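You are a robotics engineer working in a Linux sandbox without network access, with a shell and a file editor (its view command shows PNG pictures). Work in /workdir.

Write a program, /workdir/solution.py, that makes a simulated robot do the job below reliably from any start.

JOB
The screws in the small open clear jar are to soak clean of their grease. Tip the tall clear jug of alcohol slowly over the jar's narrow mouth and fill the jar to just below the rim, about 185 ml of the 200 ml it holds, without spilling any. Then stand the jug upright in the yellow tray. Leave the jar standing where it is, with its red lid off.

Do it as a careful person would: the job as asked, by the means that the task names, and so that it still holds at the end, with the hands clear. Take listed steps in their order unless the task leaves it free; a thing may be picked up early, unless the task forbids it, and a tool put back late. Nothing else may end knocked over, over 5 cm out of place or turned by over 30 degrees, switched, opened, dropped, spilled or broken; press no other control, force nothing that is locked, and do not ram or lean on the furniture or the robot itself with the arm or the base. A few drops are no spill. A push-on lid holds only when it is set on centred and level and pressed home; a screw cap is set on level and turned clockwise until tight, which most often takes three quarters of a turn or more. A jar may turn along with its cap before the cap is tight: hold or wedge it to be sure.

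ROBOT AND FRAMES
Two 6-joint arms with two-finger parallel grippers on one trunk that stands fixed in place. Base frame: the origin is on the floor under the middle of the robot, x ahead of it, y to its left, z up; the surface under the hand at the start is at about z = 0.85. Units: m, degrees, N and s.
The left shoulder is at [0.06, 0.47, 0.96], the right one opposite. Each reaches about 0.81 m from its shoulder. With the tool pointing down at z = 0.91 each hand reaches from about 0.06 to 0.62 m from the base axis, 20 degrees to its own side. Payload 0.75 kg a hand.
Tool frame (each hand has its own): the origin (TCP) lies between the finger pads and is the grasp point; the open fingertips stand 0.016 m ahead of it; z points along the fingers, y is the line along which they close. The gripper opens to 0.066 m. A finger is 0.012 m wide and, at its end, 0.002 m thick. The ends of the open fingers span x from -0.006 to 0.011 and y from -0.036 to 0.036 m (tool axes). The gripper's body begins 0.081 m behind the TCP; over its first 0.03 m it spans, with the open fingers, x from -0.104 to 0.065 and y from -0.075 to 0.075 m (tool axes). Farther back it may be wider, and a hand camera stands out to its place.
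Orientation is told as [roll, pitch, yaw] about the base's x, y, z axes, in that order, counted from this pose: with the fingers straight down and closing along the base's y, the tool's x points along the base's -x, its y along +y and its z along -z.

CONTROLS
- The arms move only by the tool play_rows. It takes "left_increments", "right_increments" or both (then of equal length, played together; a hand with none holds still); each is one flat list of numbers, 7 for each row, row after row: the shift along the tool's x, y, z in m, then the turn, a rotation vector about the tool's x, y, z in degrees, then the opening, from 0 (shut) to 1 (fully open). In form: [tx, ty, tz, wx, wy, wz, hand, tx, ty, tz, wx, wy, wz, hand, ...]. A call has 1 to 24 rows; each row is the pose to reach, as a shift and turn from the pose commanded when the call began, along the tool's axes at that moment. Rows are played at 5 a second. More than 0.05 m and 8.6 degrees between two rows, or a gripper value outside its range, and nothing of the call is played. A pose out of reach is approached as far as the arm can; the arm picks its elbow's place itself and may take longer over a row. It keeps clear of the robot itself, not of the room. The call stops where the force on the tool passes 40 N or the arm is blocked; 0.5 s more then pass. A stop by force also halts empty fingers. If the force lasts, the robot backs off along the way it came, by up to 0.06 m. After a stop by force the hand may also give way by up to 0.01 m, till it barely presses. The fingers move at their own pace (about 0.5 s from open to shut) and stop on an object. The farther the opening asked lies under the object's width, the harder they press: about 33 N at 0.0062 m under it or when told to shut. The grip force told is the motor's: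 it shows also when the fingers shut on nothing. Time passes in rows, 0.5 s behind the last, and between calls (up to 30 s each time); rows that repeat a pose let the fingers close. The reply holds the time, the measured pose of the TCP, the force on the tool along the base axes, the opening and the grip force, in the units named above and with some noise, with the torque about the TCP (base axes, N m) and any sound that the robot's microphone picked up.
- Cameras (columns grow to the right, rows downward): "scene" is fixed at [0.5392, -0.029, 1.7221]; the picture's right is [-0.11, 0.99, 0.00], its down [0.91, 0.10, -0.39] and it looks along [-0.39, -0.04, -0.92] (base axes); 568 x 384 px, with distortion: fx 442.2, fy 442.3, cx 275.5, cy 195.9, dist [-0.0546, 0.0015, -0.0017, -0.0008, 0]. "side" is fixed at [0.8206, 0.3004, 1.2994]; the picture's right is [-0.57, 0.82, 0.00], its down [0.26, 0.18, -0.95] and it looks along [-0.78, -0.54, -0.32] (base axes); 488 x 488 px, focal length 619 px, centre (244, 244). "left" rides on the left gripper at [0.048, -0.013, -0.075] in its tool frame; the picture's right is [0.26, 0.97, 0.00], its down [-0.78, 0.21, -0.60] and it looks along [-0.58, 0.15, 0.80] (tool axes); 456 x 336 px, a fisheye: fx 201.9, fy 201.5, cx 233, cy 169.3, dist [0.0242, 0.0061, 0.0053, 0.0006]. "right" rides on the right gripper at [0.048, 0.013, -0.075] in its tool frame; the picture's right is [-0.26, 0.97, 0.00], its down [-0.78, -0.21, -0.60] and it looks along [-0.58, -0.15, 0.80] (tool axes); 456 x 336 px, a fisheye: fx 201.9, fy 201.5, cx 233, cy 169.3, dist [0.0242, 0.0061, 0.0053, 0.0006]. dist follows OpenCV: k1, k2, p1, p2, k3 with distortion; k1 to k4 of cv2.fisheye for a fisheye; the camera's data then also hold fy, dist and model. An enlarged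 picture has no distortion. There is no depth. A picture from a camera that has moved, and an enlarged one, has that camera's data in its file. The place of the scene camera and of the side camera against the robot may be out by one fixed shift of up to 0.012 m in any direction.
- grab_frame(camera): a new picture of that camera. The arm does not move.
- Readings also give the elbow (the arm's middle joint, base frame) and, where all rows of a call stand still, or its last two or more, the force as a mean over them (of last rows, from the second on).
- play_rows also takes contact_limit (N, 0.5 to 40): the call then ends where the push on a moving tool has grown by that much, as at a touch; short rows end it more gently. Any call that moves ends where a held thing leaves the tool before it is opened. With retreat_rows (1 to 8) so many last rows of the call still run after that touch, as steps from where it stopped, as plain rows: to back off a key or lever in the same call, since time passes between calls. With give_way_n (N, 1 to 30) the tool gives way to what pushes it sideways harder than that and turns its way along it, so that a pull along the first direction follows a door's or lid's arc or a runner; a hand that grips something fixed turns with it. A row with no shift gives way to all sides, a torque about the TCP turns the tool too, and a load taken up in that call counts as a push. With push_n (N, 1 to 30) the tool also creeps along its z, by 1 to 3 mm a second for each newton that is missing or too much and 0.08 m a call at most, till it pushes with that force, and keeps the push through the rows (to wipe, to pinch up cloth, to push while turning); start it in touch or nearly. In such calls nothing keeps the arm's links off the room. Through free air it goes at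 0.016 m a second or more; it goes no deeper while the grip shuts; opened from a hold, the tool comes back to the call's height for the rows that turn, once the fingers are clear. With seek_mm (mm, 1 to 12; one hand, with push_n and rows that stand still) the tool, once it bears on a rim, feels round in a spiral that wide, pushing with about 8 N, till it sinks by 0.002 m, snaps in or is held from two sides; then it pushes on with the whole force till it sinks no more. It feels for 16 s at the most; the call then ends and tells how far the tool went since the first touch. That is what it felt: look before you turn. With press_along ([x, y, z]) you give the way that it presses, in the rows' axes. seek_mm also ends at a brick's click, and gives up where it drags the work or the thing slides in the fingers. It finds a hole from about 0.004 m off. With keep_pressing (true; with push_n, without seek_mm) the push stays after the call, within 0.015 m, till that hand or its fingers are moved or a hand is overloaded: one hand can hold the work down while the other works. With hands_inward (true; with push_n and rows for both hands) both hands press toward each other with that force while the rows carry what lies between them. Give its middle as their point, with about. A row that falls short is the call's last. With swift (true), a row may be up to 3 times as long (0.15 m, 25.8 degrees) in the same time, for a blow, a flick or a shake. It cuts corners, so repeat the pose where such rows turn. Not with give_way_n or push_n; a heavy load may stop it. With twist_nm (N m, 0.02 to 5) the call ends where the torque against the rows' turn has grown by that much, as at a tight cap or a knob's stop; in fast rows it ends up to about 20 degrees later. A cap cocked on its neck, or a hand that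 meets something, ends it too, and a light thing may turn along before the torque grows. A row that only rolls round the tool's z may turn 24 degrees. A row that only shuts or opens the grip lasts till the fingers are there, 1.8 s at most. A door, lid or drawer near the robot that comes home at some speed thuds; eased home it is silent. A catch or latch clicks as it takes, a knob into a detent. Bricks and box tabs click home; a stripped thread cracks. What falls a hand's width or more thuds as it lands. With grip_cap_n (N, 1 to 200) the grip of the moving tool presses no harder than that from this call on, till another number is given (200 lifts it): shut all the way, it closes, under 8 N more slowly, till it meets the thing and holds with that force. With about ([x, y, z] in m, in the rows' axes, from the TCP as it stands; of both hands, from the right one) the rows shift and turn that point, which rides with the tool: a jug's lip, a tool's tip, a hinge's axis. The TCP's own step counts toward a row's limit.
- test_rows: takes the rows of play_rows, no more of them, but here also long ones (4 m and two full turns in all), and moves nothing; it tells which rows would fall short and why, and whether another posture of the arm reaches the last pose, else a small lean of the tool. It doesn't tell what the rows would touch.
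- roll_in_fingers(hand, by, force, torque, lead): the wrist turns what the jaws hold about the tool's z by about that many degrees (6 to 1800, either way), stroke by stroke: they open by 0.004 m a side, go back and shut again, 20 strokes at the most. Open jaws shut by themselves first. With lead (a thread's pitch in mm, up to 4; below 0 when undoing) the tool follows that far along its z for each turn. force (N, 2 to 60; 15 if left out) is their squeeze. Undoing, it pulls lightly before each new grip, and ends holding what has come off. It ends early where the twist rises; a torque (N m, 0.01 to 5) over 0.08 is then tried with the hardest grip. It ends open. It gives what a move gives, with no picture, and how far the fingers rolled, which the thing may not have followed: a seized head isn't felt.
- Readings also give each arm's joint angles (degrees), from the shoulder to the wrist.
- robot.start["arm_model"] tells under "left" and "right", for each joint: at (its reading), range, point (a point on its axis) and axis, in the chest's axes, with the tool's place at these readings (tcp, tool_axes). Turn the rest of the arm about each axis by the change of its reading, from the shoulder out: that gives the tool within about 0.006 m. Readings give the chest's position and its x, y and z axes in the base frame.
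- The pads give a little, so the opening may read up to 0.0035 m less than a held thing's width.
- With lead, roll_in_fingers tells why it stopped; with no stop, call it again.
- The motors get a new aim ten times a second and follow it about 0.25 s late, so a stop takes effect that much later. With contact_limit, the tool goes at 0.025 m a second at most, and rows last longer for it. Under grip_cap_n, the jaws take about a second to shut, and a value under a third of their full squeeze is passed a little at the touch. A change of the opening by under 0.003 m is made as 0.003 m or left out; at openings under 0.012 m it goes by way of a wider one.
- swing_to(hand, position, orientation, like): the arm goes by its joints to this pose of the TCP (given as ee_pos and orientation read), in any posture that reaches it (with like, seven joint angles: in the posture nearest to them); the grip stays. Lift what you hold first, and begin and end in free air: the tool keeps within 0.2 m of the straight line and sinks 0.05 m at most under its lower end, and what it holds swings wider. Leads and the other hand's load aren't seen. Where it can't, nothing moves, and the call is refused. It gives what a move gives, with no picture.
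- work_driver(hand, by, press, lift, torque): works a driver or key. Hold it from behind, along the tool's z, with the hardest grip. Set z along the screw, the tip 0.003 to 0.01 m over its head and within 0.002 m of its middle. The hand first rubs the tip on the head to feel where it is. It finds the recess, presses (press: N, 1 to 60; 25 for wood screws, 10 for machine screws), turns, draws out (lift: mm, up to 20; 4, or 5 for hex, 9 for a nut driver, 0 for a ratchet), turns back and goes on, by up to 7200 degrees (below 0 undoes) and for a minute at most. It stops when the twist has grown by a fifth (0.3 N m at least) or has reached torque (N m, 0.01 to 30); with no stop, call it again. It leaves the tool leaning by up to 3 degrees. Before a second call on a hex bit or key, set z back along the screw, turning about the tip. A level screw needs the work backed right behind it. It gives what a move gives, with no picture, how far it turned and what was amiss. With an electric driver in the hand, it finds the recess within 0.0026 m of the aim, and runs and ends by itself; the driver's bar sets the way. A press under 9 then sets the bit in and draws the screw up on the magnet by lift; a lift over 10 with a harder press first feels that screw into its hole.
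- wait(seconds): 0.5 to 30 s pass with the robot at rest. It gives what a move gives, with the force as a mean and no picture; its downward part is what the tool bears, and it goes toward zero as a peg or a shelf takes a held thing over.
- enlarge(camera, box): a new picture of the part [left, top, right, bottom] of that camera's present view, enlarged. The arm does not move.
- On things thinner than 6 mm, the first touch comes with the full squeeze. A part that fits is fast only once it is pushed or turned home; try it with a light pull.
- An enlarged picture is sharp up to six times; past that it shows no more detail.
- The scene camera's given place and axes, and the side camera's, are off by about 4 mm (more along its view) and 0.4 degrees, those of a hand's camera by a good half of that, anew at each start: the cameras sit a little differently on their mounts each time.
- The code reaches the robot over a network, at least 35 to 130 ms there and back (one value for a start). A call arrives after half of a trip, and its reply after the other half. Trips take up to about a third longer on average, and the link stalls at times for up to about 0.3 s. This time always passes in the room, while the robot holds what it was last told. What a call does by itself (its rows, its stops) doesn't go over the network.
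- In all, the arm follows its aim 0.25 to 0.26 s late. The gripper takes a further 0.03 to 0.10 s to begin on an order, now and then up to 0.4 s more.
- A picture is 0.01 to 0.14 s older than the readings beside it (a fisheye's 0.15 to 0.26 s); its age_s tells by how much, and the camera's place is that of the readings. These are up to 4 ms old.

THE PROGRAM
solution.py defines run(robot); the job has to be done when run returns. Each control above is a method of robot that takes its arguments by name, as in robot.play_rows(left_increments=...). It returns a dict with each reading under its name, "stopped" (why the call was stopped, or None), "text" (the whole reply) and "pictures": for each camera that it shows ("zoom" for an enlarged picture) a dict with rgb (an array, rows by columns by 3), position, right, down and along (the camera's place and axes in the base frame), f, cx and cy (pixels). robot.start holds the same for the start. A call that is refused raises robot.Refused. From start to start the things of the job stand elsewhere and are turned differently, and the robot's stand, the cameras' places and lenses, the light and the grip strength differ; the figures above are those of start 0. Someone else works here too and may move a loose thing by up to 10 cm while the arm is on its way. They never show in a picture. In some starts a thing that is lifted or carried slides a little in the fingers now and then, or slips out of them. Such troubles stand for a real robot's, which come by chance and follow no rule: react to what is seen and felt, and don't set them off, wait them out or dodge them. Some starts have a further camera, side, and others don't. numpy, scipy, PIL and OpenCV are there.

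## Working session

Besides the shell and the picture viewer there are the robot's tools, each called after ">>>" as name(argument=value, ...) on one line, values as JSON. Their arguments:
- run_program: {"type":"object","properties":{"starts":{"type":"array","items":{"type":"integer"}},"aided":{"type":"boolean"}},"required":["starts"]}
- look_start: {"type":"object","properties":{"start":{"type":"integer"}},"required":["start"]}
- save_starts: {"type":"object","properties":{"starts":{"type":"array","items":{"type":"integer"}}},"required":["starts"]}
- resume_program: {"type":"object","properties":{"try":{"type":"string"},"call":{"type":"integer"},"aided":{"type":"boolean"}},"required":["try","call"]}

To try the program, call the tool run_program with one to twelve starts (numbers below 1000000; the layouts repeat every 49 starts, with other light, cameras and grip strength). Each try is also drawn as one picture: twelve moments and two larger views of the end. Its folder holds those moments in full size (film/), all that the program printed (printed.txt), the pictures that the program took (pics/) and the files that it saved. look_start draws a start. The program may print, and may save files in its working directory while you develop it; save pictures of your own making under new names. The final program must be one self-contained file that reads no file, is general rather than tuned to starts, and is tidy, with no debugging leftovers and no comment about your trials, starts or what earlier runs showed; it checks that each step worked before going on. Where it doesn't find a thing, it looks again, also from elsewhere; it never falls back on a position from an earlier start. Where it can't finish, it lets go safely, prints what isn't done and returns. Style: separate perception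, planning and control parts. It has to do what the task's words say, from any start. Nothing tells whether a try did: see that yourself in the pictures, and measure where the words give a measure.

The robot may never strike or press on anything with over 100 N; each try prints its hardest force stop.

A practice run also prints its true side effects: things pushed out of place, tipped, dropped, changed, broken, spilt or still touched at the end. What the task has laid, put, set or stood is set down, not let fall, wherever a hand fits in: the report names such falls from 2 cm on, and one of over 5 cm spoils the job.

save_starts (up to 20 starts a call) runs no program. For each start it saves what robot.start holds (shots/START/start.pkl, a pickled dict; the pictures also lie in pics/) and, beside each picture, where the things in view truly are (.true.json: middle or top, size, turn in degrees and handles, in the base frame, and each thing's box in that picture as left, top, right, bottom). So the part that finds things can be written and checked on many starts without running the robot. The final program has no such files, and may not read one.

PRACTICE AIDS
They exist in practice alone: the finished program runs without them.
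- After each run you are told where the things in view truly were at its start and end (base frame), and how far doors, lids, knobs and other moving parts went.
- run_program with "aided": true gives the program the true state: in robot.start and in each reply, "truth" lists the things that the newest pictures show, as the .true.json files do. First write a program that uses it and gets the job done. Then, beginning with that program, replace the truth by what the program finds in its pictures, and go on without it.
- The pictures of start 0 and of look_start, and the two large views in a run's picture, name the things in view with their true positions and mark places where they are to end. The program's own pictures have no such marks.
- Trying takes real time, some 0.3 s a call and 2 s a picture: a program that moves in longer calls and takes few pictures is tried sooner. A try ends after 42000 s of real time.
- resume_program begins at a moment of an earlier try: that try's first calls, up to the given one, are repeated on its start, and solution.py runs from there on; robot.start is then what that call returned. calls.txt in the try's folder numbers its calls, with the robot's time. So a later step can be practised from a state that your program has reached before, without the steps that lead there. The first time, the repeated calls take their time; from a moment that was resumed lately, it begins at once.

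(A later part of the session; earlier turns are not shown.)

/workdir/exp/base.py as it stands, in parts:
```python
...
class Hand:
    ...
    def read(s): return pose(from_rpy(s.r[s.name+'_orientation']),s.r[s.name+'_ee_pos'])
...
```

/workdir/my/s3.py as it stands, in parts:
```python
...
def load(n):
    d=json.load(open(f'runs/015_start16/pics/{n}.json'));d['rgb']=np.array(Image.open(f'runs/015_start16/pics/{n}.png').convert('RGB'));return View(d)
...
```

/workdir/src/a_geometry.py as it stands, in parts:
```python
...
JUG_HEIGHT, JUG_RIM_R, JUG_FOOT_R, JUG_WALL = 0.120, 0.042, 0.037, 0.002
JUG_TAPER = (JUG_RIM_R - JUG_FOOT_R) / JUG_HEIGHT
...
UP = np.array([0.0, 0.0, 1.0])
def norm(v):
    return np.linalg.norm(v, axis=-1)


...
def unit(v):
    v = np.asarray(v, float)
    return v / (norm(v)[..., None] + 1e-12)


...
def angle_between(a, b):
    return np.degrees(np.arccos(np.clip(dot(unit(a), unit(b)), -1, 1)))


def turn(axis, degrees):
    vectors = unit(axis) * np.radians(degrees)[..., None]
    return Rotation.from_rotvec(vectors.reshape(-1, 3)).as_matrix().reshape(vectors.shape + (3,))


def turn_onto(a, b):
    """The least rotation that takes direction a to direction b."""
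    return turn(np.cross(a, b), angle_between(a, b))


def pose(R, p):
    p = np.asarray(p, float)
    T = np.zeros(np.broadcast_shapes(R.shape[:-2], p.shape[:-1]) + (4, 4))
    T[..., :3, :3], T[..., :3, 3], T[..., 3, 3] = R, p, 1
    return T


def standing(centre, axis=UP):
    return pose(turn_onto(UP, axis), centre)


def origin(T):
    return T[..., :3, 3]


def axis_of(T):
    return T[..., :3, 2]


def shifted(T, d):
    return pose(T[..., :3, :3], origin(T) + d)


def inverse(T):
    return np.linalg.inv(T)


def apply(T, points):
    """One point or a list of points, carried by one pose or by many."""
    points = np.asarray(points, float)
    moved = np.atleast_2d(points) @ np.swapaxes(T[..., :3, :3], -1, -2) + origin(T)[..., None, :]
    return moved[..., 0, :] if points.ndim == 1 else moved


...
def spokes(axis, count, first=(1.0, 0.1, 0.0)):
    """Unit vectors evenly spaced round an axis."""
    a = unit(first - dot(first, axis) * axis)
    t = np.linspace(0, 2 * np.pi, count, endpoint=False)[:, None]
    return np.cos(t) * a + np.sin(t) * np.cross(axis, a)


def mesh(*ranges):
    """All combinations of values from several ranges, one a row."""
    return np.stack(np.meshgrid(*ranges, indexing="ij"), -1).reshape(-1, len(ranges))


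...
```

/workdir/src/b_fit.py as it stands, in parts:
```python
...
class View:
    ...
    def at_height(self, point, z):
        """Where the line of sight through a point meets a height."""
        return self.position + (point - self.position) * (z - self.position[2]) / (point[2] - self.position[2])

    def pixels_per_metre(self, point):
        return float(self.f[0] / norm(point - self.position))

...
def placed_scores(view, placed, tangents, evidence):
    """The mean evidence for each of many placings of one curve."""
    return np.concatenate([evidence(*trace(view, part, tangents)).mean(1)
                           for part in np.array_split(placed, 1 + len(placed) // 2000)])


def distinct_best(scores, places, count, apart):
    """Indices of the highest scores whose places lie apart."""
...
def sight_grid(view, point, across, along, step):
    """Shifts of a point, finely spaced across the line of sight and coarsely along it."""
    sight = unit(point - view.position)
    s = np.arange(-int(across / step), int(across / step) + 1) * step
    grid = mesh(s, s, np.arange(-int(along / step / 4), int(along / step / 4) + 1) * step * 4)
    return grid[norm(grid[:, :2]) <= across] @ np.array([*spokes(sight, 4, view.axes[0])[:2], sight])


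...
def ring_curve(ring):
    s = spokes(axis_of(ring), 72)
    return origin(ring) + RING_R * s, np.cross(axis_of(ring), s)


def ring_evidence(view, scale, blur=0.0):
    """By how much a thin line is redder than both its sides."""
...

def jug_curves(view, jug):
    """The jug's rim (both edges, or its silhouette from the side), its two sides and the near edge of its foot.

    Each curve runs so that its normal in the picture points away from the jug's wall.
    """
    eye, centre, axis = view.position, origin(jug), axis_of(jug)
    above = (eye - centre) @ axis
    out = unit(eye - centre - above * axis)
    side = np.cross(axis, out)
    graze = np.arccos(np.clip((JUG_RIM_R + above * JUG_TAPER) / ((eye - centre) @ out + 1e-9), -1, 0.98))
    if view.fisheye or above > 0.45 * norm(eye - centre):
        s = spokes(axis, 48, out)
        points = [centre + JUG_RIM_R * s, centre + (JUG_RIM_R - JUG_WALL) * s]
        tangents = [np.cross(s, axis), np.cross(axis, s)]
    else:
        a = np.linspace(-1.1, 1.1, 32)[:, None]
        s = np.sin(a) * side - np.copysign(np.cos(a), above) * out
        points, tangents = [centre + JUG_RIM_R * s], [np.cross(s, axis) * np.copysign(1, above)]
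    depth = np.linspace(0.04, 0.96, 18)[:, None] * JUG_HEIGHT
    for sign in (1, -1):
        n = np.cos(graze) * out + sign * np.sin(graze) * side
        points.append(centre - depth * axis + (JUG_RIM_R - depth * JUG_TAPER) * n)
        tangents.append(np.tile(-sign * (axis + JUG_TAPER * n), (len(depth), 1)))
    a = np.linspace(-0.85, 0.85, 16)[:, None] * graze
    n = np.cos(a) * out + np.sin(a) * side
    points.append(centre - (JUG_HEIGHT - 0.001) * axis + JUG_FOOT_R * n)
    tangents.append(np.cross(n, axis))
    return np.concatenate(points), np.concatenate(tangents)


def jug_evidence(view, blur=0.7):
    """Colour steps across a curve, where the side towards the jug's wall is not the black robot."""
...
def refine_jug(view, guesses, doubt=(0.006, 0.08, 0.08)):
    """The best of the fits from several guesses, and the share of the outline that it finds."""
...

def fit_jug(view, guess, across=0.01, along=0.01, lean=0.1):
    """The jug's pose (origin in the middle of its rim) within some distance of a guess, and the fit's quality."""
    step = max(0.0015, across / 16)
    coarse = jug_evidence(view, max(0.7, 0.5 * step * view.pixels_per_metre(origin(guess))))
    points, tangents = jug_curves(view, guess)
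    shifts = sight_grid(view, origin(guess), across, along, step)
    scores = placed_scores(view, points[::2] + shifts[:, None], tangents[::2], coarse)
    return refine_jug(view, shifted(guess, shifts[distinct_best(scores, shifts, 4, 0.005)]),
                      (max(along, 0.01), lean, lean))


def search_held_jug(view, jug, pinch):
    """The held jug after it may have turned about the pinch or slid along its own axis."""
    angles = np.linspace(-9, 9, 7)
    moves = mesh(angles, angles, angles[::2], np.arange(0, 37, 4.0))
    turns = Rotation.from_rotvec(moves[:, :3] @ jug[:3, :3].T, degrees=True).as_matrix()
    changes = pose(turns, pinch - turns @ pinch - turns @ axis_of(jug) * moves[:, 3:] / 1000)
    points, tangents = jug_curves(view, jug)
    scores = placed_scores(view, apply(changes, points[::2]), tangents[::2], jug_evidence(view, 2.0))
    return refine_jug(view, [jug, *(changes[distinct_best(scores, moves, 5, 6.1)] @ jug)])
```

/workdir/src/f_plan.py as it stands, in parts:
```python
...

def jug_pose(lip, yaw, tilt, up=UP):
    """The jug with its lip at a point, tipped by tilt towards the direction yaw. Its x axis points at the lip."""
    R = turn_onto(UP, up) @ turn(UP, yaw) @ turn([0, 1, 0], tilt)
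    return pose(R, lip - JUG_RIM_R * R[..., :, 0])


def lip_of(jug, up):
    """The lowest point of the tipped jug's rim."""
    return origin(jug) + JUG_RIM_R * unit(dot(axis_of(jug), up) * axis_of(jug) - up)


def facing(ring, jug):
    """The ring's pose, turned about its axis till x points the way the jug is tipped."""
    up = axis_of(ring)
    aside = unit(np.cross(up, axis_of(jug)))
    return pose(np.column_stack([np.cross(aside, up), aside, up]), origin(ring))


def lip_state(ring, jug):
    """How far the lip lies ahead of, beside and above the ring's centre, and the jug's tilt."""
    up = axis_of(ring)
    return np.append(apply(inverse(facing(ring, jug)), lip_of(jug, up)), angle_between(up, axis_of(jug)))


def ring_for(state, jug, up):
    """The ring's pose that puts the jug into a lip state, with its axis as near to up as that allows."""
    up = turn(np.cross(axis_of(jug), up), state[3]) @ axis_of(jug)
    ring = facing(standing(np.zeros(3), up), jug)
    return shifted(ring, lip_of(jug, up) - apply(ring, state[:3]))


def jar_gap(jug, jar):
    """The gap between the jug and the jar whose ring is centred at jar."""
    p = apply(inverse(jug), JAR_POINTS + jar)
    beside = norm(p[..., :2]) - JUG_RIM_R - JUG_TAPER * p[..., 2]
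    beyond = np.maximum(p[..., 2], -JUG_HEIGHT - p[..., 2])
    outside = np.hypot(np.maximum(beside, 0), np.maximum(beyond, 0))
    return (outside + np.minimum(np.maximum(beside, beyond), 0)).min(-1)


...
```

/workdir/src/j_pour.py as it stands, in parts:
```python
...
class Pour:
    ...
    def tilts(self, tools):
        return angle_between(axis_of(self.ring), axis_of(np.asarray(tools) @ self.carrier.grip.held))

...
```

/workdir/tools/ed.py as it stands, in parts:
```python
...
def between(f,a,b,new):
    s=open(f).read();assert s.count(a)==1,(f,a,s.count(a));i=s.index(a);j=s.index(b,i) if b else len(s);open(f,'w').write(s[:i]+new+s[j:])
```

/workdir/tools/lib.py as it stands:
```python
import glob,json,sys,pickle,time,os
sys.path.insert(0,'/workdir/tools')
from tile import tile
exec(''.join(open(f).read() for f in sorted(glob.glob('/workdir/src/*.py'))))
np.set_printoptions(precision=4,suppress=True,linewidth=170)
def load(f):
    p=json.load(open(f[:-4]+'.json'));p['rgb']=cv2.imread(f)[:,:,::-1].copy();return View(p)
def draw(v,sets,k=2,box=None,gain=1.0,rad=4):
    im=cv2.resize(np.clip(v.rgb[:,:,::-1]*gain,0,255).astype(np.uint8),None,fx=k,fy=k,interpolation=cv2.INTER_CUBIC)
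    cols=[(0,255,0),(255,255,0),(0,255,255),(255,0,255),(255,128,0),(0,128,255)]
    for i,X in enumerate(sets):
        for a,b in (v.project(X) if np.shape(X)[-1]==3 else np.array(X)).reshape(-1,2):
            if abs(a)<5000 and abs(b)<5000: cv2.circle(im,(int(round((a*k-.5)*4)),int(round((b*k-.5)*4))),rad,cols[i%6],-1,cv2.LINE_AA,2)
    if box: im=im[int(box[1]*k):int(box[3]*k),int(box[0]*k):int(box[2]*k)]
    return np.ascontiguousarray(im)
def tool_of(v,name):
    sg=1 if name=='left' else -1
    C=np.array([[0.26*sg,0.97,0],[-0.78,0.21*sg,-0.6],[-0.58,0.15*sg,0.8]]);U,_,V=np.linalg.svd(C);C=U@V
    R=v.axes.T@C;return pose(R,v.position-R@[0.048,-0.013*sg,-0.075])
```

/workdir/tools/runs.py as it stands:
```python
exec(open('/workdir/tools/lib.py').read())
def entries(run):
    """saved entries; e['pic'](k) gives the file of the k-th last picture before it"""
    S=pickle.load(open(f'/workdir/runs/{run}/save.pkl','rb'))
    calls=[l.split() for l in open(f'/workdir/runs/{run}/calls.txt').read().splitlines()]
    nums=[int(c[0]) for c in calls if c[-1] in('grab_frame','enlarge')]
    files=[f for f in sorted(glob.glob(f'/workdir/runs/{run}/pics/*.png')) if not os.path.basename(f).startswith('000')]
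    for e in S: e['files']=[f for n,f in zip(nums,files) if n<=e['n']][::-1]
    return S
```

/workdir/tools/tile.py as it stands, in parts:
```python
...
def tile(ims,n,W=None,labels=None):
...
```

```bash
cd /workdir; cat > my/e17.py <<'E'
exec(open('tools/ed.py').read())
A,B,Dq,F,I,J,K='src/a_geometry.py','src/b_fit.py','src/d_liquid.py','src/f_plan.py','src/i_carry.py','src/j_pour.py','src/k_job.py'
s=open(F).read();i=s.index('def jug_pose(');j=s.index('def jar_gap(');lipgeo=s[i:j];open(F,'w').write(s[:i]+s[j:])
s=open(A).read().rstrip('\n')
open(A,'w').write(s+'\n\n\n'+lipgeo.rstrip('\n')+'\n')
between(B,'def jug_curves(','    depth = np.linspace(0.04','''def jug_curves(view, jug):
    """The jug's rim (from a hand, both its edges), its two sides and the outer edge of its foot.

    Each curve runs so that its normal in the picture points away from the jug's wall.
    """
    eye, centre, axis = view.position, origin(jug), axis_of(jug)
    above = (eye - centre) @ axis
    out = unit(eye - centre - above * axis)
    side = np.cross(axis, out)
    graze = np.arccos(np.clip((JUG_RIM_R + above * JUG_TAPER) / ((eye - centre) @ out + 1e-9), -1, 0.98))
    s = spokes(axis, 48, out)
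    points, tangents = [centre + JUG_RIM_R * s], [np.cross(s, axis) * np.copysign(1, above)]
    if view.fisheye:
        points.append(centre + (JUG_RIM_R - JUG_WALL) * s)
        tangents.append(-tangents[0])
''')
between(B,'    a = np.linspace(-0.85, 0.85, 16)','    return np.concatenate(points), np.concatenate(tangents)\n\n\ndef jug_evidence','''    a, sign = np.linspace(-0.85, 0.85, 16)[:, None] * graze, np.copysign(1, above + JUG_HEIGHT)
    n = sign * np.cos(a) * out + np.sin(a) * side
    points.append(centre - (JUG_HEIGHT - 0.001) * axis + JUG_FOOT_R * n)
    tangents.append(sign * np.cross(n, axis))
''')
between(B,'def fit_jug(','def search_held_jug','''def search_jug(view, guesses, shifts, step, doubt):
    """The best fit near any of some poses, each tried at shifts that lie a step apart; and the fit's quality."""
    coarse = jug_evidence(view, max(0.7, 0.5 * step * view.pixels_per_metre(origin(guesses[0]))))
    found = []
    for guess in guesses:
        points, tangents = jug_curves(view, guess)
        scores = placed_scores(view, points[::2] + shifts[:, None], tangents[::2], coarse)
        found += [(scores[i], shifted(guess, shifts[i])) for i in distinct_best(scores, shifts, 4, 0.005)]
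    return refine_jug(view, [jug for _, jug in sorted(found, key=lambda item: -item[0])[:16]], doubt)


def fit_jug(view, guess, across, along, lean):
    """The jug's pose (origin in the middle of its rim) within some distance of a guess, and the fit's quality."""
    step = max(0.0015, across / 16)
    return search_jug(view, [guess], sight_grid(view, origin(guess), across, along, step), step,
                      (max(along, 0.01), lean, lean))


''')
s=open(B).read().rstrip('\n')
open(B,'w').write(s+'''


# ================================================================ perception: the lip over the jar

LIP_STEP = 0.002


def consensus(values, doubts):
    """The weighted mean of the measurements that agree best, and which of them those are."""
    values, doubts = np.array(values), np.array(doubts)
    trials = np.linspace(values.min(), values.max(), 60)[:, None]
    likeliest = trials[(np.exp(-0.5 * ((trials - values) / doubts) ** 2) / doubts).sum(1).argmax()]
    agree = np.abs(values - likeliest) < 2.5 * doubts
    return float(np.average(values, weights=agree / doubts ** 2)), agree


def swivelled(jug, up, yaws, tilts):
    """The tipped jug, turned about its lip by each of some yaws and tilts."""
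    yaw, tilt = mesh(yaws, tilts).T
    lip, turns = lip_of(jug, up), turn(up, yaw) @ turn(np.cross(up, axis_of(jug)), tilt)
    return pose(turns, lip - turns @ lip) @ jug


class Sighting:
    """The lip's state in a picture from the side, which shows all of it well but the sideways offset.

    That offset lies along the camera's line of sight, and other cameras are asked for it.
    """

    def __init__(self, view, ring, guess, reach):
        guesses = swivelled(guess, axis_of(ring), np.linspace(-10, 10, 5), [-2.0, 2.0])
        jug, self.quality = search_jug(view, guesses, sight_grid(view, origin(guess), reach, 0.012, LIP_STEP),
                                       LIP_STEP, (0.01, 0.05, 0.05))
        self.state = lip_state(ring, jug)
        eye = np.append(apply(inverse(facing(ring, jug)), view.position), 0)
        self.way = eye / eye[1]

    def at(self, beside):
        """The state on the line of sight that has this sideways offset."""
        return self.state + (beside - self.state[1]) * self.way

    def from_hand(self, view, jug, up):
        """The offset at which the pouring hand's camera shows the far part of the ring, or None."""
        offsets = np.arange(-0.03, 0.03, 0.0005)
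        ring = ring_for(self.at(0.0), jug, up)
        points, tangents = ring_curve(ring)
        scale = view.pixels_per_metre(origin(ring))
        scores = placed_scores(view, points - offsets[:, None, None] * (ring[:3, :3] @ self.way[:3]), tangents,
                               ring_evidence(view, scale, 0.001 * scale))
        best = offsets[scores.argmax()]
        return best if scores.max() > 0.14 and abs(best) < 0.028 else None

    def from_above(self, view, jar, yaw, beside, reach):
        """The offset and tilt in the scene camera, against where that last saw the jar, with the fit's quality."""
        ring, state = pose(turn(UP, yaw), jar), self.at(beside)
        guesses = swivelled(jug_pose(apply(ring, state[:3]), yaw, state[3]), UP, [-5.0, 0.0, 5.0], [0.0])
        shifts = mesh(np.arange(-reach, reach, LIP_STEP), np.arange(-2, 3) * LIP_STEP) @ [self.way[:3], [1, 0, 0]]
        jug, quality = search_jug(view, guesses, shifts @ ring[:3, :3].T, LIP_STEP, (0.01, 0.03, 0.03))
        for _ in range(2):
            lip = apply(inverse(facing(ring, jug)), view.at_height(lip_of(jug, UP), jar[2] + state[2]))
            state = self.at(lip[1])
        return lip[1], angle_between(UP, axis_of(jug)), quality * (abs(lip[0] - state[0]) < 0.007)
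''')
E
python my/e17.py; cat > my/j4.py <<'E'
exec(open('tools/runs.py').read())
D=pickle.load(open('my/ds.pkl','rb'))
part=int(sys.argv[1]);atts=sorted({d['att'] for d in D})[part::2]
out={}
for att in atts:
  ring=None
  for d in [d for d in D if d['att']==att]:
    jug=d['m']['jug'];v=load(d['side']);r=d['m']['ring']
    if ring is None: ring=ring_for(d['m']['exp'],jug,axis_of(d['m']['myring']))
    seen_ring=pose(turn_onto(UP,axis_of(r))@turn(UP,d['yaw']),origin(r));reach=0.024 if d['k']==0 else 0.008
    exp=lip_state(ring,jug);guess=seen_ring@inverse(facing(ring,jug))@jug
    S=Sighting(v,seen_ring,guess,reach)
    hand=S.from_hand(load(d['hand']),jug,axis_of(ring))
    ab=S.from_above(load(d['above']),d['jar'],d['yaw'],exp[1],reach+0.008) if d['above'] else (0,0,0)
    first=d['k']==0
    vals=[(exp[1],0.012 if first else 0.004),(S.state[1],0.008)]+([(hand,0.0035)] if hand is not None else [])+([(ab[0],0.002 if ab[2]>0.42 else 0.004)] if ab[2]>0.25 else [])
    b,ag=consensus(*zip(*vals))
    tl=[(exp[3],1.5 if first else 0.8),(S.state[3],0.9)]+([(ab[1],0.6)] if ab[2]>0.45 else [])
    t,ag2=consensus(*zip(*tl))
    new=S.at(b);new[3]=t;ch=new-exp
    new[[0,2]]=exp[[0,2]]+(1 if first else 0.8)*ch[[0,2]]
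    ring=ring_for(new,jug,axis_of(ring))
    print('%-11s q%.2f d[%5.1f %5.1f] b: e%5.1f s%5.1f h%5s a%5.1f q%.2f ->%5.1f %-4s t: e%.1f s%.1f a%.1f ->%.1f %s'%(d['id'],S.quality,ch[0]*1e3,ch[2]*1e3,exp[1]*1e3,S.state[1]*1e3,'-' if hand is None else '%.1f'%(hand*1e3),ab[0]*1e3,ab[2],b*1e3,''.join(str(int(x)) for x in ag),exp[3],S.state[3],ab[1],t,d['true'] or ''),flush=True)
E
(python my/j4.py 0 > my/j4_0.txt &  python my/j4.py 1 > my/j4_1.txt; wait); cat my/j4_0.txt my/j4_1.txt | grep -E "^016|^015_28"
```

```text
015_28:151  q0.29 d[ -1.4 -16.6] b: e  2.4 s -2.3 h    - a 12.3 q0.28 ->  8.8 111  t: e62.7 s63.4 a62.1 ->63.2 65.0
015_28:155  q0.36 d[-12.0  -0.1] b: e  6.7 s -2.8 h 21.0 a  8.2 q0.00 ->  4.8 110  t: e63.6 s64.7 a66.0 ->64.1 65.0
015_28:158  q0.43 d[ -9.1  10.0] b: e  4.0 s-14.7 h 21.5 a  9.5 q0.38 ->  6.7 1001 t: e64.0 s65.3 a66.0 ->64.6 65.0
015_28:299  q0.33 d[ -3.9 -11.2] b: e  1.2 s -9.9 h    - a 11.9 q0.00 -> -6.4 11   t: e60.9 s59.9 a62.3 ->60.2 62.0
015_28:303  q0.38 d[-11.5   0.1] b: e-27.0 s -8.7 h  0.0 a-10.4 q0.29 ->-10.1 0101 t: e61.2 s63.7 a62.9 ->61.2 63.0
015_28:307  q0.43 d[  1.7  -0.9] b: e -9.8 s  7.3 h    - a -6.7 q0.58 -> -6.6 111  t: e62.7 s64.3 a65.2 ->64.9 65.0
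016_13:85   q0.40 d[  1.1  -0.4] b: e  1.3 s-16.4 h -2.0 a  5.3 q0.50 ->  3.5 1011 t: e51.3 s50.3 a52.0 ->51.5 
016_13:89   q0.47 d[ -0.2   4.1] b: e  6.2 s -0.7 h  2.0 a  7.8 q0.49 ->  6.1 1111 t: e52.6 s52.4 a53.5 ->53.0 
016_13:93   q0.63 d[  0.2   3.1] b: e  5.6 s  6.3 h  3.0 a  7.4 q0.49 ->  6.2 1111 t: e54.4 s53.9 a54.7 ->54.5 
016_13:100  q0.55 d[  2.0   0.3] b: e  2.3 s -2.5 h  0.5 a  0.0 q0.00 ->  0.9 111  t: e62.5 s62.1 a0.0 ->62.3 
016_17:147  q0.50 d[ -8.4   0.2] b: e -0.9 s -7.6 h -5.5 a -7.9 q0.30 -> -6.4 1111 t: e51.2 s51.8 a51.6 ->51.6 
016_17:151  q0.62 d[ -2.7  -1.5] b: e-15.1 s-15.1 h-14.0 a-16.4 q0.35 ->-15.0 1111 t: e53.1 s54.6 a53.8 ->53.8 
016_17:155  q0.63 d[ -2.6  -0.3] b: e -5.6 s -6.9 h -5.0 a -7.1 q0.37 -> -5.9 1111 t: e55.7 s57.2 a55.7 ->56.4 
016_17:157  q0.63 d[ -0.3   0.1] b: e -5.8 s -6.7 h -5.0 a  0.0 q0.00 -> -5.5 111  t: e56.4 s57.2 a0.0 ->56.7 
016_18:39   q0.49 d[ -2.1   0.1] b: e  2.9 s  4.5 h    - a  8.9 q0.45 ->  8.5 111  t: e44.4 s45.5 a44.6 ->44.8 
016_18:43   q0.52 d[  0.4   1.7] b: e  2.0 s  4.5 h    - a  1.3 q0.45 ->  1.6 111  t: e45.9 s46.0 a45.7 ->46.0 
016_18:47   q0.56 d[  0.2   0.2] b: e  1.4 s  1.8 h    - a  0.9 q0.47 ->  1.1 111  t: e47.5 s48.1 a47.3 ->47.5 
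016_18:54   q0.47 d[  0.3   0.4] b: e  2.7 s  3.5 h    - a  0.0 q0.00 ->  2.9 11   t: e56.0 s56.2 a0.0 ->56.1 
016_22:103  q0.50 d[  5.1   6.7] b: e  3.7 s -5.4 h    - a  4.6 q0.55 ->  4.0 111  t: e54.8 s54.6 a55.7 ->55.3 
016_22:107  q0.55 d[  1.5  -0.4] b: e  0.1 s-14.9 h    - a  2.2 q0.55 ->  1.0 111  t: e56.5 s56.9 a56.8 ->56.8 
016_22:110  q0.58 d[  0.7  -0.4] b: e  0.8 s-11.8 h    - a  2.2 q0.55 ->  1.2 111  t: e56.8 s56.3 a56.8 ->56.7 
016_22:210  q0.44 d[  2.4 -11.2] b: e -1.3 s  3.4 h -2.0 a  5.8 q0.31 ->  1.5 1111 t: e48.3 s47.2 a45.5 ->47.5 
016_22:214  q0.44 d[  0.2   0.8] b: e  3.1 s  4.3 h  0.0 a  7.7 q0.31 ->  3.3 1111 t: e48.5 s48.2 a46.3 ->48.4 
016_22:218  q0.50 d[  0.4  -0.1] b: e  3.6 s -7.3 h  2.0 a  6.8 q0.34 ->  3.1 1111 t: e50.5 s51.3 a47.8 ->50.8 
016_22:225  q0.50 d[  0.5  -3.0] b: e  1.1 s -6.4 h  1.5 a  0.0 q0.00 ->  0.6 111  t: e58.3 s58.0 a0.0 ->58.2 
016_26:35   q0.36 d[ -1.5   1.6] b: e  1.1 s -0.7 h  2.0 a  0.4 q0.44 ->  0.8 1111 t: e41.3 s41.2 a39.6 ->41.3 
016_26:39   q0.44 d[ -0.3   2.0] b: e  1.1 s  8.6 h  1.5 a  2.4 q0.46 ->  2.3 1111 t: e42.3 s43.6 a42.6 ->42.7 
016_26:43   q0.55 d[  0.0  -1.3] b: e  1.0 s -1.3 h  0.5 a  0.6 q0.46 ->  0.6 1111 t: e44.6 s44.4 a44.9 ->44.7 
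016_26:50   q0.40 d[  1.5   1.2] b: e  0.9 s -3.4 h -1.5 a  0.0 q0.00 -> -0.8 111  t: e52.4 s52.0 a0.0 ->52.2 
016_32:35   q0.35 d[ -0.5   1.5] b: e  0.4 s  3.1 h  4.5 a  4.5 q0.38 ->  4.2 1111 t: e43.2 s43.9 a44.2 ->43.7 
016_32:39   q0.34 d[ -0.8  -0.7] b: e  1.6 s -1.4 h  3.5 a  1.5 q0.39 ->  2.1 1111 t: e44.5 s44.8 a45.1 ->44.7 
016_32:43   q0.36 d[  0.3   1.2] b: e  0.5 s  0.5 h  1.5 a  2.2 q0.43 ->  1.7 1111 t: e46.5 s46.5 a47.5 ->46.5 
016_32:50   q0.34 d[ -0.5   0.8] b: e  0.0 s -4.1 h  1.0 a  0.0 q0.00 ->  0.1 111  t: e54.7 s55.6 a0.0 ->55.1 
016_33:76   q0.35 d[ -1.6   7.5] b: e  1.8 s -2.2 h  4.0 a  3.1 q0.45 ->  3.1 1111 t: e56.9 s55.6 a55.6 ->56.0 
016_33:80   q0.49 d[  2.2   0.6] b: e  0.6 s  0.5 h  3.0 a  1.7 q0.46 ->  1.8 1111 t: e57.1 s57.1 a56.8 ->56.9 
016_33:84   q0.52 d[  1.4   0.2] b: e  0.2 s -0.3 h  2.5 a  0.4 q0.47 ->  0.8 1111 t: e59.4 s59.5 a59.2 ->59.3 
016_33:91   q0.49 d[  1.0  -1.1] b: e -0.6 s -2.9 h  1.0 a  0.0 q0.00 -> -0.0 111  t: e60.3 s60.1 a0.0 ->60.2 
016_33:98   q0.48 d[  1.2  -0.8] b: e  1.4 s -1.3 h  3.0 a  0.0 q0.00 ->  1.9 111  t: e64.1 s63.8 a0.0 ->64.0 
016_34:162  q0.33 d[  0.2  -0.2] b: e -1.3 s  6.6 h  0.0 a  0.0 q0.00 ->  0.9 111  t: e48.3 s50.1 a0.0 ->49.7 
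016_34:164  q0.32 d[ -0.1  -0.1] b: e  0.9 s  6.7 h -0.5 a  0.0 q0.00 ->  0.7 111  t: e49.6 s50.1 a0.0 ->49.8 
016_34:259  q0.56 d[ -3.5   1.5] b: e -4.6 s-11.8 h-11.0 a-11.9 q0.44 ->-11.6 1111 t: e48.0 s50.5 a49.3 ->49.8 
016_34:262  q0.64 d[ -1.3   1.8] b: e  4.9 s  1.2 h  7.5 a  0.0 q0.00 ->  5.9 111  t: e52.4 s53.7 a0.0 ->52.9 
016_34:264  q0.63 d[  0.1   0.7] b: e  6.0 s  0.7 h  7.5 a  0.0 q0.00 ->  6.2 111  t: e52.9 s53.6 a0.0 ->53.2 
016_34:410  q0.53 d[ -9.1   2.0] b: e -0.6 s-16.1 h    - a -8.1 q0.54 -> -8.3 111  t: e42.1 s46.3 a44.7 ->44.9 
016_34:413  q0.59 d[  1.0  -0.2] b: e  3.5 s -5.9 h    - a  0.0 q0.00 ->  1.6 11   t: e47.1 s49.0 a0.0 ->47.9 
016_34:416  q0.59 d[  1.0  -1.8] b: e  1.4 s -4.7 h    - a  1.4 q0.56 ->  1.1 111  t: e48.0 s48.5 a46.5 ->48.2 
016_34:420  q0.67 d[ -1.7   1.0] b: e -2.2 s-10.7 h    - a -0.4 q0.57 -> -1.2 111  t: e48.6 s49.3 a47.1 ->48.9 
016_34:423  q0.67 d[ -0.3   0.3] b: e -1.3 s-10.8 h    - a -0.5 q0.57 -> -1.1 111  t: e48.9 s49.4 a47.1 ->49.1 
015_28:177  q0.34 d[-25.5   1.5] b: e  0.7 s-18.8 h    - a 20.2 q0.53 -> 19.7 101  t: e62.8 s65.6 a66.6 ->66.0 66.0
015_28:181  q0.39 d[  4.0  -6.7] b: e 14.5 s 17.9 h 25.5 a 16.7 q0.51 -> 16.3 1101 t: e64.5 s63.9 a65.2 ->64.7 65.0
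015_28:185  q0.39 d[ -0.4   1.8] b: e 16.5 s  2.8 h 27.0 a 17.7 q0.54 -> 16.8 1101 t: e66.9 s66.3 a67.4 ->67.0 67.0
015_28:188  q0.40 d[ -0.1   0.7] b: e 16.8 s  1.9 h 27.0 a 17.8 q0.54 -> 16.9 1101 t: e66.9 s66.2 a67.4 ->67.0 67.0
015_28:195  q0.47 d[ -1.8  -0.7] b: e  6.4 s -4.9 h 19.0 a  0.0 q0.00 ->  4.1 110  t: e74.3 s75.0 a0.0 ->74.6 76.0
015_28:202  q0.47 d[  0.2  -1.0] b: e  3.9 s -5.6 h 19.5 a  0.0 q0.00 ->  2.0 110  t: e74.7 s75.3 a0.0 ->74.9 76.0
015_28:209  q0.48 d[ -0.6  -1.7] b: e  1.1 s -8.3 h 18.0 a  0.0 q0.00 -> -0.7 110  t: e74.9 s75.8 a0.0 ->75.3 76.0
015_28:216  q0.45 d[  0.8  -1.0] b: e -1.9 s -9.4 h 16.5 a  0.0 q0.00 -> -3.4 110  t: e74.8 s75.0 a0.0 ->74.9 75.0
016_10:104  q0.39 d[  3.4  -2.6] b: e  1.3 s  1.8 h -3.0 a -1.6 q0.45 -> -1.7 1111 t: e41.7 s41.8 a42.5 ->41.8 
016_10:108  q0.49 d[ -0.0   0.3] b: e -0.8 s  5.1 h -2.0 a  2.0 q0.43 ->  0.9 1111 t: e42.8 s42.8 a43.6 ->42.8 
016_10:112  q0.55 d[ -0.6   1.1] b: e -0.1 s -1.5 h -2.5 a -2.5 q0.44 -> -2.1 1111 t: e45.1 s44.6 a46.2 ->44.9 
016_10:119  q0.41 d[  2.4  -1.6] b: e  1.1 s  7.3 h  1.5 a  0.0 q0.00 ->  1.9 111  t: e53.1 s53.5 a0.0 ->53.3 
016_17:113  q0.33 d[ -3.5   7.1] b: e -1.4 s  9.3 h -4.5 a -7.1 q0.58 -> -5.7 1111 t: e50.9 s52.9 a54.0 ->53.4 
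016_17:117  q0.54 d[ -0.5   5.5] b: e-23.3 s-15.3 h-26.0 a-26.0 q0.58 ->-25.2 1111 t: e54.5 s54.8 a55.6 ->55.1 
016_17:120  q0.58 d[  0.0   0.8] b: e-25.2 s-15.4 h-26.0 a-26.3 q0.58 ->-25.6 1111 t: e55.1 s54.8 a55.6 ->55.3 
016_17:181  q0.38 d[ -2.0  12.7] b: e -0.5 s  3.8 h -6.0 a -4.4 q0.55 -> -4.4 1111 t: e51.3 s53.5 a54.5 ->53.9 
016_17:185  q0.48 d[  0.5   1.7] b: e  0.8 s  4.5 h -4.0 a -2.7 q0.55 -> -2.2 1111 t: e56.6 s56.6 a57.6 ->57.1 
016_17:189  q0.50 d[  0.8   1.5] b: e  1.4 s  6.6 h -2.5 a -0.5 q0.58 -> -0.4 1111 t: e59.3 s58.8 a59.9 ->59.5 
016_17:196  q0.50 d[  0.2   3.4] b: e  1.9 s  6.2 h -3.5 a  0.0 q0.00 -> -0.5 111  t: e68.0 s67.8 a0.0 ->67.9 
016_17:199  q0.50 d[  0.2   0.5] b: e -0.5 s  6.0 h -3.5 a -0.8 q0.57 -> -1.1 1111 t: e67.9 s67.9 a68.3 ->68.1 
016_22:76   q0.52 d[  2.3   2.2] b: e  1.0 s-19.2 h    - a -0.5 q0.55 -> -1.6 111  t: e53.9 s57.8 a55.2 ->55.0 
016_22:80   q0.63 d[  0.9   0.0] b: e  6.3 s-12.0 h    - a  8.1 q0.55 ->  6.8 111  t: e55.2 s58.0 a55.3 ->55.2 
016_22:83   q0.64 d[  0.2  -0.0] b: e  6.9 s-12.0 h    - a  8.0 q0.56 ->  6.8 111  t: e55.2 s57.9 a55.2 ->55.2 
016_22:179  q0.49 d[ -1.2   0.2] b: e  0.2 s 15.2 h    - a  0.2 q0.53 ->  1.1 111  t: e47.5 s46.4 a48.3 ->47.7 
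016_22:183  q0.49 d[  3.5   0.2] b: e  4.9 s 17.0 h    - a  4.8 q0.52 ->  5.4 111  t: e49.6 s48.5 a50.3 ->49.7 
016_22:186  q0.49 d[  0.4   0.1] b: e  5.4 s 17.6 h    - a  4.7 q0.52 ->  5.5 111  t: e49.7 s48.6 a50.3 ->49.8 
016_23:126  q0.41 d[ -0.9  -1.6] b: e -1.0 s  4.6 h  5.0 a  0.3 q0.53 ->  1.5 1111 t: e42.3 s42.4 a42.8 ->42.7 
016_23:130  q0.51 d[  0.7  -0.3] b: e -2.7 s  3.6 h  1.0 a -3.1 q0.54 -> -1.9 1111 t: e44.2 s44.0 a43.9 ->44.0 
016_23:134  q0.59 d[ -1.4  -0.2] b: e -2.4 s  3.0 h  1.5 a -2.4 q0.56 -> -1.4 1111 t: e45.8 s45.7 a45.3 ->45.5 
016_23:141  q0.51 d[  0.7   0.5] b: e  0.1 s  7.8 h  3.5 a  0.0 q0.00 ->  2.6 111  t: e53.4 s53.8 a0.0 ->53.6 
016_29:35   q0.41 d[ -2.0  -1.8] b: e  3.1 s -2.6 h  2.5 a  1.5 q0.45 ->  1.6 1111 t: e40.9 s40.1 a40.0 ->40.3 
016_29:39   q0.47 d[  1.2  -0.9] b: e  0.7 s -3.3 h  2.5 a  2.6 q0.47 ->  2.1 1111 t: e41.7 s41.6 a42.5 ->42.1 
016_29:43   q0.45 d[  0.2  -0.1] b: e  1.5 s -3.7 h  1.0 a  0.9 q0.52 ->  0.8 1111 t: e44.6 s44.1 a44.9 ->44.6 
016_29:50   q0.41 d[  0.6  -1.3] b: e -1.4 s -7.0 h -1.0 a  0.0 q0.00 -> -1.7 111  t: e52.8 s52.3 a0.0 ->52.6 
016_29:57   q0.42 d[ -0.1  -0.7] b: e  2.4 s -1.7 h  2.5 a  0.0 q0.00 ->  2.1 111  t: e61.0 s60.3 a0.0 ->60.7 
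016_33:39   q0.43 d[ -2.6   7.1] b: e  1.5 s  9.9 h  6.0 a  4.8 q0.54 ->  5.3 1111 t: e47.2 s47.0 a47.0 ->47.0 
016_33:43   q0.52 d[  2.1   2.9] b: e  1.1 s  1.6 h  1.5 a  0.1 q0.55 ->  0.6 1111 t: e51.6 s51.2 a50.8 ->51.1 
016_33:47   q0.60 d[  1.9  -0.0] b: e -0.6 s  0.7 h  0.5 a -0.7 q0.54 -> -0.4 1111 t: e53.9 s54.0 a53.5 ->53.7 
016_33:54   q0.50 d[  2.5  -0.6] b: e -1.0 s  1.3 h  0.5 a  0.0 q0.00 ->  0.0 111  t: e62.7 s62.9 a0.0 ->62.8 
016_33:57   q0.50 d[  0.5  -1.2] b: e  0.0 s  4.9 h  1.5 a  0.1 q0.57 ->  0.5 1111 t: e62.8 s62.6 a61.5 ->62.1 
016_34:131  q0.53 d[ -5.7   0.1] b: e -0.6 s-16.4 h    - a -8.3 q0.52 -> -8.5 111  t: e48.2 s51.8 a50.5 ->50.6 
016_34:135  q0.58 d[ -0.0  -0.8] b: e -6.3 s-13.9 h    - a -6.6 q0.53 -> -6.9 111  t: e51.5 s53.3 a51.4 ->51.8 
016_34:137  q0.57 d[ -0.2  -0.9] b: e -6.9 s-13.8 h    - a  0.0 q0.00 -> -8.3 11   t: e51.8 s53.3 a0.0 ->52.5 
016_34:227  q0.52 d[ -3.0   0.3] b: e -1.7 s-16.3 h    - a -8.8 q0.47 -> -9.1 111  t: e48.1 s52.1 a49.7 ->49.4 
016_34:230  q0.58 d[ -0.9   0.3] b: e -0.2 s -8.4 h    - a  0.0 q0.00 -> -1.9 11   t: e50.3 s52.8 a0.0 ->50.3 
016_34:232  q0.58 d[ -0.4  -0.5] b: e -1.9 s -8.2 h    - a  0.0 q0.00 -> -3.1 11   t: e50.3 s52.8 a0.0 ->50.3 
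016_34:330  q0.56 d[ -8.3  -2.1] b: e -0.8 s-14.5 h    - a -7.0 q0.53 -> -7.3 111  t: e46.6 s51.7 a49.8 ->50.0 
016_34:334  q0.63 d[ -0.0  -1.0] b: e -5.1 s-14.3 h    - a -7.0 q0.55 -> -7.0 111  t: e50.4 s52.4 a50.5 ->50.9 
016_34:338  q0.68 d[ -0.2   1.0] b: e -2.7 s-10.1 h    - a -1.4 q0.55 -> -2.0 111  t: e51.7 s53.3 a51.4 ->51.9 
016_34:340  q0.68 d[ -0.7  -0.5] b: e -2.0 s-10.1 h    - a  0.0 q0.00 -> -3.7 11   t: e51.9 s53.3 a0.0 ->52.5 
016_8:81    q0.49 d[  2.5  -1.4] b: e -1.6 s  7.1 h -3.0 a -8.4 q0.40 -> -4.0 1111 t: e40.2 s40.0 a37.9 ->40.0 
016_8:85    q0.47 d[ -0.7   0.9] b: e -1.3 s  4.6 h  0.5 a -3.4 q0.42 -> -2.0 1111 t: e41.9 s41.9 a41.0 ->41.9 
016_8:89    q0.49 d[ -0.5   0.9] b: e -2.7 s  1.8 h  0.0 a -4.5 q0.45 -> -3.1 1111 t: e44.5 s43.9 a42.9 ->44.2 
016_8:96    q0.46 d[ -0.3  -0.1] b: e -3.4 s  1.9 h  1.0 a  0.0 q0.00 -> -0.6 111  t: e52.4 s52.4 a0.0 ->52.4 
```

```bash
cd /workdir; cat > my/j5.py <<'E'
exec(open('tools/runs.py').read())
D={d['id']:d for d in pickle.load(open('my/ds.pkl','rb'))}
ims=[];labs=[];_s=search_jug;LAST=[]
def search_jug(*a):
    r=_s(*a);LAST.append(r);return r
for a in sys.argv[1:]:
    d=D[a];jug=d['m']['jug'];v=load(d['side']);r=d['m']['ring']
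    ring=ring_for(d['m']['exp'],jug,axis_of(d['m']['myring']));seen_ring=pose(turn_onto(UP,axis_of(r))@turn(UP,d['yaw']),origin(r))
    S=Sighting(v,seen_ring,seen_ring@inverse(facing(ring,jug))@jug,0.024);f,q=LAST[-1]
    g=170/np.percentile(v.rgb,80)
    ims.append(draw(v,[jug_curves(v,f)[0],ring_curve(r)[0][::3]],1,gain=g,rad=5)[::-1,::-1].copy());labs.append(a+' q%.2f'%q)
    v=load(d['hand']);g=170/np.percentile(v.rgb,80);h=S.from_hand(v,jug,axis_of(ring))
    ims.append(draw(v,[jug_curves(v,jug)[0][::2],ring_curve(ring_for(S.at(h or 0),jug,axis_of(ring)))[0][::4]],2,box=(78,20,378,320),gain=g));labs.append(str(h))
    v=load(d['above']);g=170/np.percentile(v.rgb,80);ab=S.from_above(v,d['jar'],d['yaw'],0,0.032);f,q=LAST[-1]
    ims.append(draw(v,[jug_curves(v,f)[0],ring_curve(standing(d['jar']))[0][::3]],1,gain=g));labs.append('q%.2f %.1f'%(q,ab[0]*1e3))
    print(a,S.state,S.way,ab,norm(load(d['side']).position-origin(r)))
cv2.imwrite('my/a.png',tile(ims,3,500,labs))
E
python my/j5.py 015_28:155 015_28:185 015_28:299; grep -E "take_places|surface|survey|jar_content" runs/015_start28/log.txt | cut -c1-160
```

```text
015_28:155 [ 0.0106 -0.0039  0.0334 65.87  ] [-0.081   1.      0.3621  0.    ] (np.float64(0.00899832295085179), np.float64(68.18367369054774), np.float64(0.243899866938591)) 0.29360068016305857
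015_28:185 [ 0.0014 -0.015   0.0273 66.0974] [-0.062   1.      0.3778  0.    ] (np.float64(0.01818440424496176), np.float64(67.37936912484112), np.float64(0.5420332551002502)) 0.2525481863257076
015_28:299 [-0.0022 -0.0099  0.0401 59.8999] [-0.1308  1.      0.3677  0.    ] (np.float64(0.011867911579868995), np.float64(62.291517130191465), np.float64(0.0)) 0.2911201229294755
  9.0 #7 survey jug [ 397.7 -169.5  970. ] jar [475.6 183.  917. ] tray [317.5  49.8 879.7] (1.08s)
 15.3 #9 jug_surface 53.0 V 279 score 0.59 (0.01s)
 17.4 #11 jug_surface 53.0 V 279 score 0.51 (0.01s)
 49.8 #40 survey jug [441.3 -26.4 970. ] jar [475.6 183.  917. ] tray [317.6  49.8 879.4] (1.11s)
 58.5 #43 jug_surface 52.0 V 284 score 0.58 (0.01s)
 61.0 #45 jug_surface 52.0 V 284 score 0.60 (0.01s)
 84.2 #68 survey jug [409.3 -38.  970. ] jar [475.5 182.9 917. ] tray [298.2  58.5 880.8] (1.27s)
100.5 #78 survey jug [349.6 -60.2 970. ] jar [475.6 183.  917. ] tray [289.3  65.3 881.5] (1.32s)
110.0 #81 jug_surface 73.5 V 184 score 0.10 (0.01s)
112.6 #83 jug_surface 86.0 V 128 score 0.36 (0.01s)
153.4 #119 survey jug [324.5 403.5 970. ] jar [475.6 183.  917. ] tray [289.3  65.3 881.8] (1.24s)
158.4 #121 jug_surface 77.0 V 168 score 0.11 (0.01s)
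160.6 #123 jug_surface 88.0 V 119 score 0.55 (0.01s)
187.9 #146 take_places yaw 100.0 skew 0 brim 68.9 seen [  7.5 -10.9   3.3] [-0.0128  0.0019  0.9999] eye 102 0.29 (0.66s)
219.1 #172 take_places yaw 120.0 skew 0 brim 68.9 seen [  6.2 -11.    2.7] [-0.0117  0.0037  0.9999] eye 87 0.25 (0.58s)
234.6 #193 jar_content expected 86 seen 112 level -26.0 clear 0.19 (0.07s)
238.8 #200 jar_content expected 119 seen 119 level -23.5 clear 0.21 (0.08s)
242.7 #207 jar_content expected 121 seen 122 level -22.5 clear 0.17 (0.07s)
246.6 #214 jar_content expected 123 seen 120 level -23.0 clear 0.18 (0.08s)
273.0 #230 take_places yaw 170.0 skew 0 brim 81.1 seen [ 0.6 -7.8 -4.3] [-0.0089  0.0091  0.9999] eye 83 0.25 (0.80s)
340.4 #269 survey jug [485.9 285.2 970. ] jar [475.5 183.  917. ] tray [289.4  65.3 881.8] (1.06s)
346.3 #271 jug_surface 47.0 V 308 score 0.05 (0.01s)
348.6 #273 jug_surface 85.5 V 130 score 0.14 (0.01s)
372.5 #294 take_places yaw 100.0 skew 0 brim 67.8 seen [  7.1 -11.    3.6] [-0.0148  0.0009  0.9999] eye 100 0.29 (0.70s)
386.7 #312 jar_content expected 186 seen 182 level 4.5 clear -0.01 (0.08s)
428.5 #341 survey jug [295.1  58.1 970. ] jar [475.5 183.  917. ] tray [289.3  65.8 880. ] (1.33s)
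```

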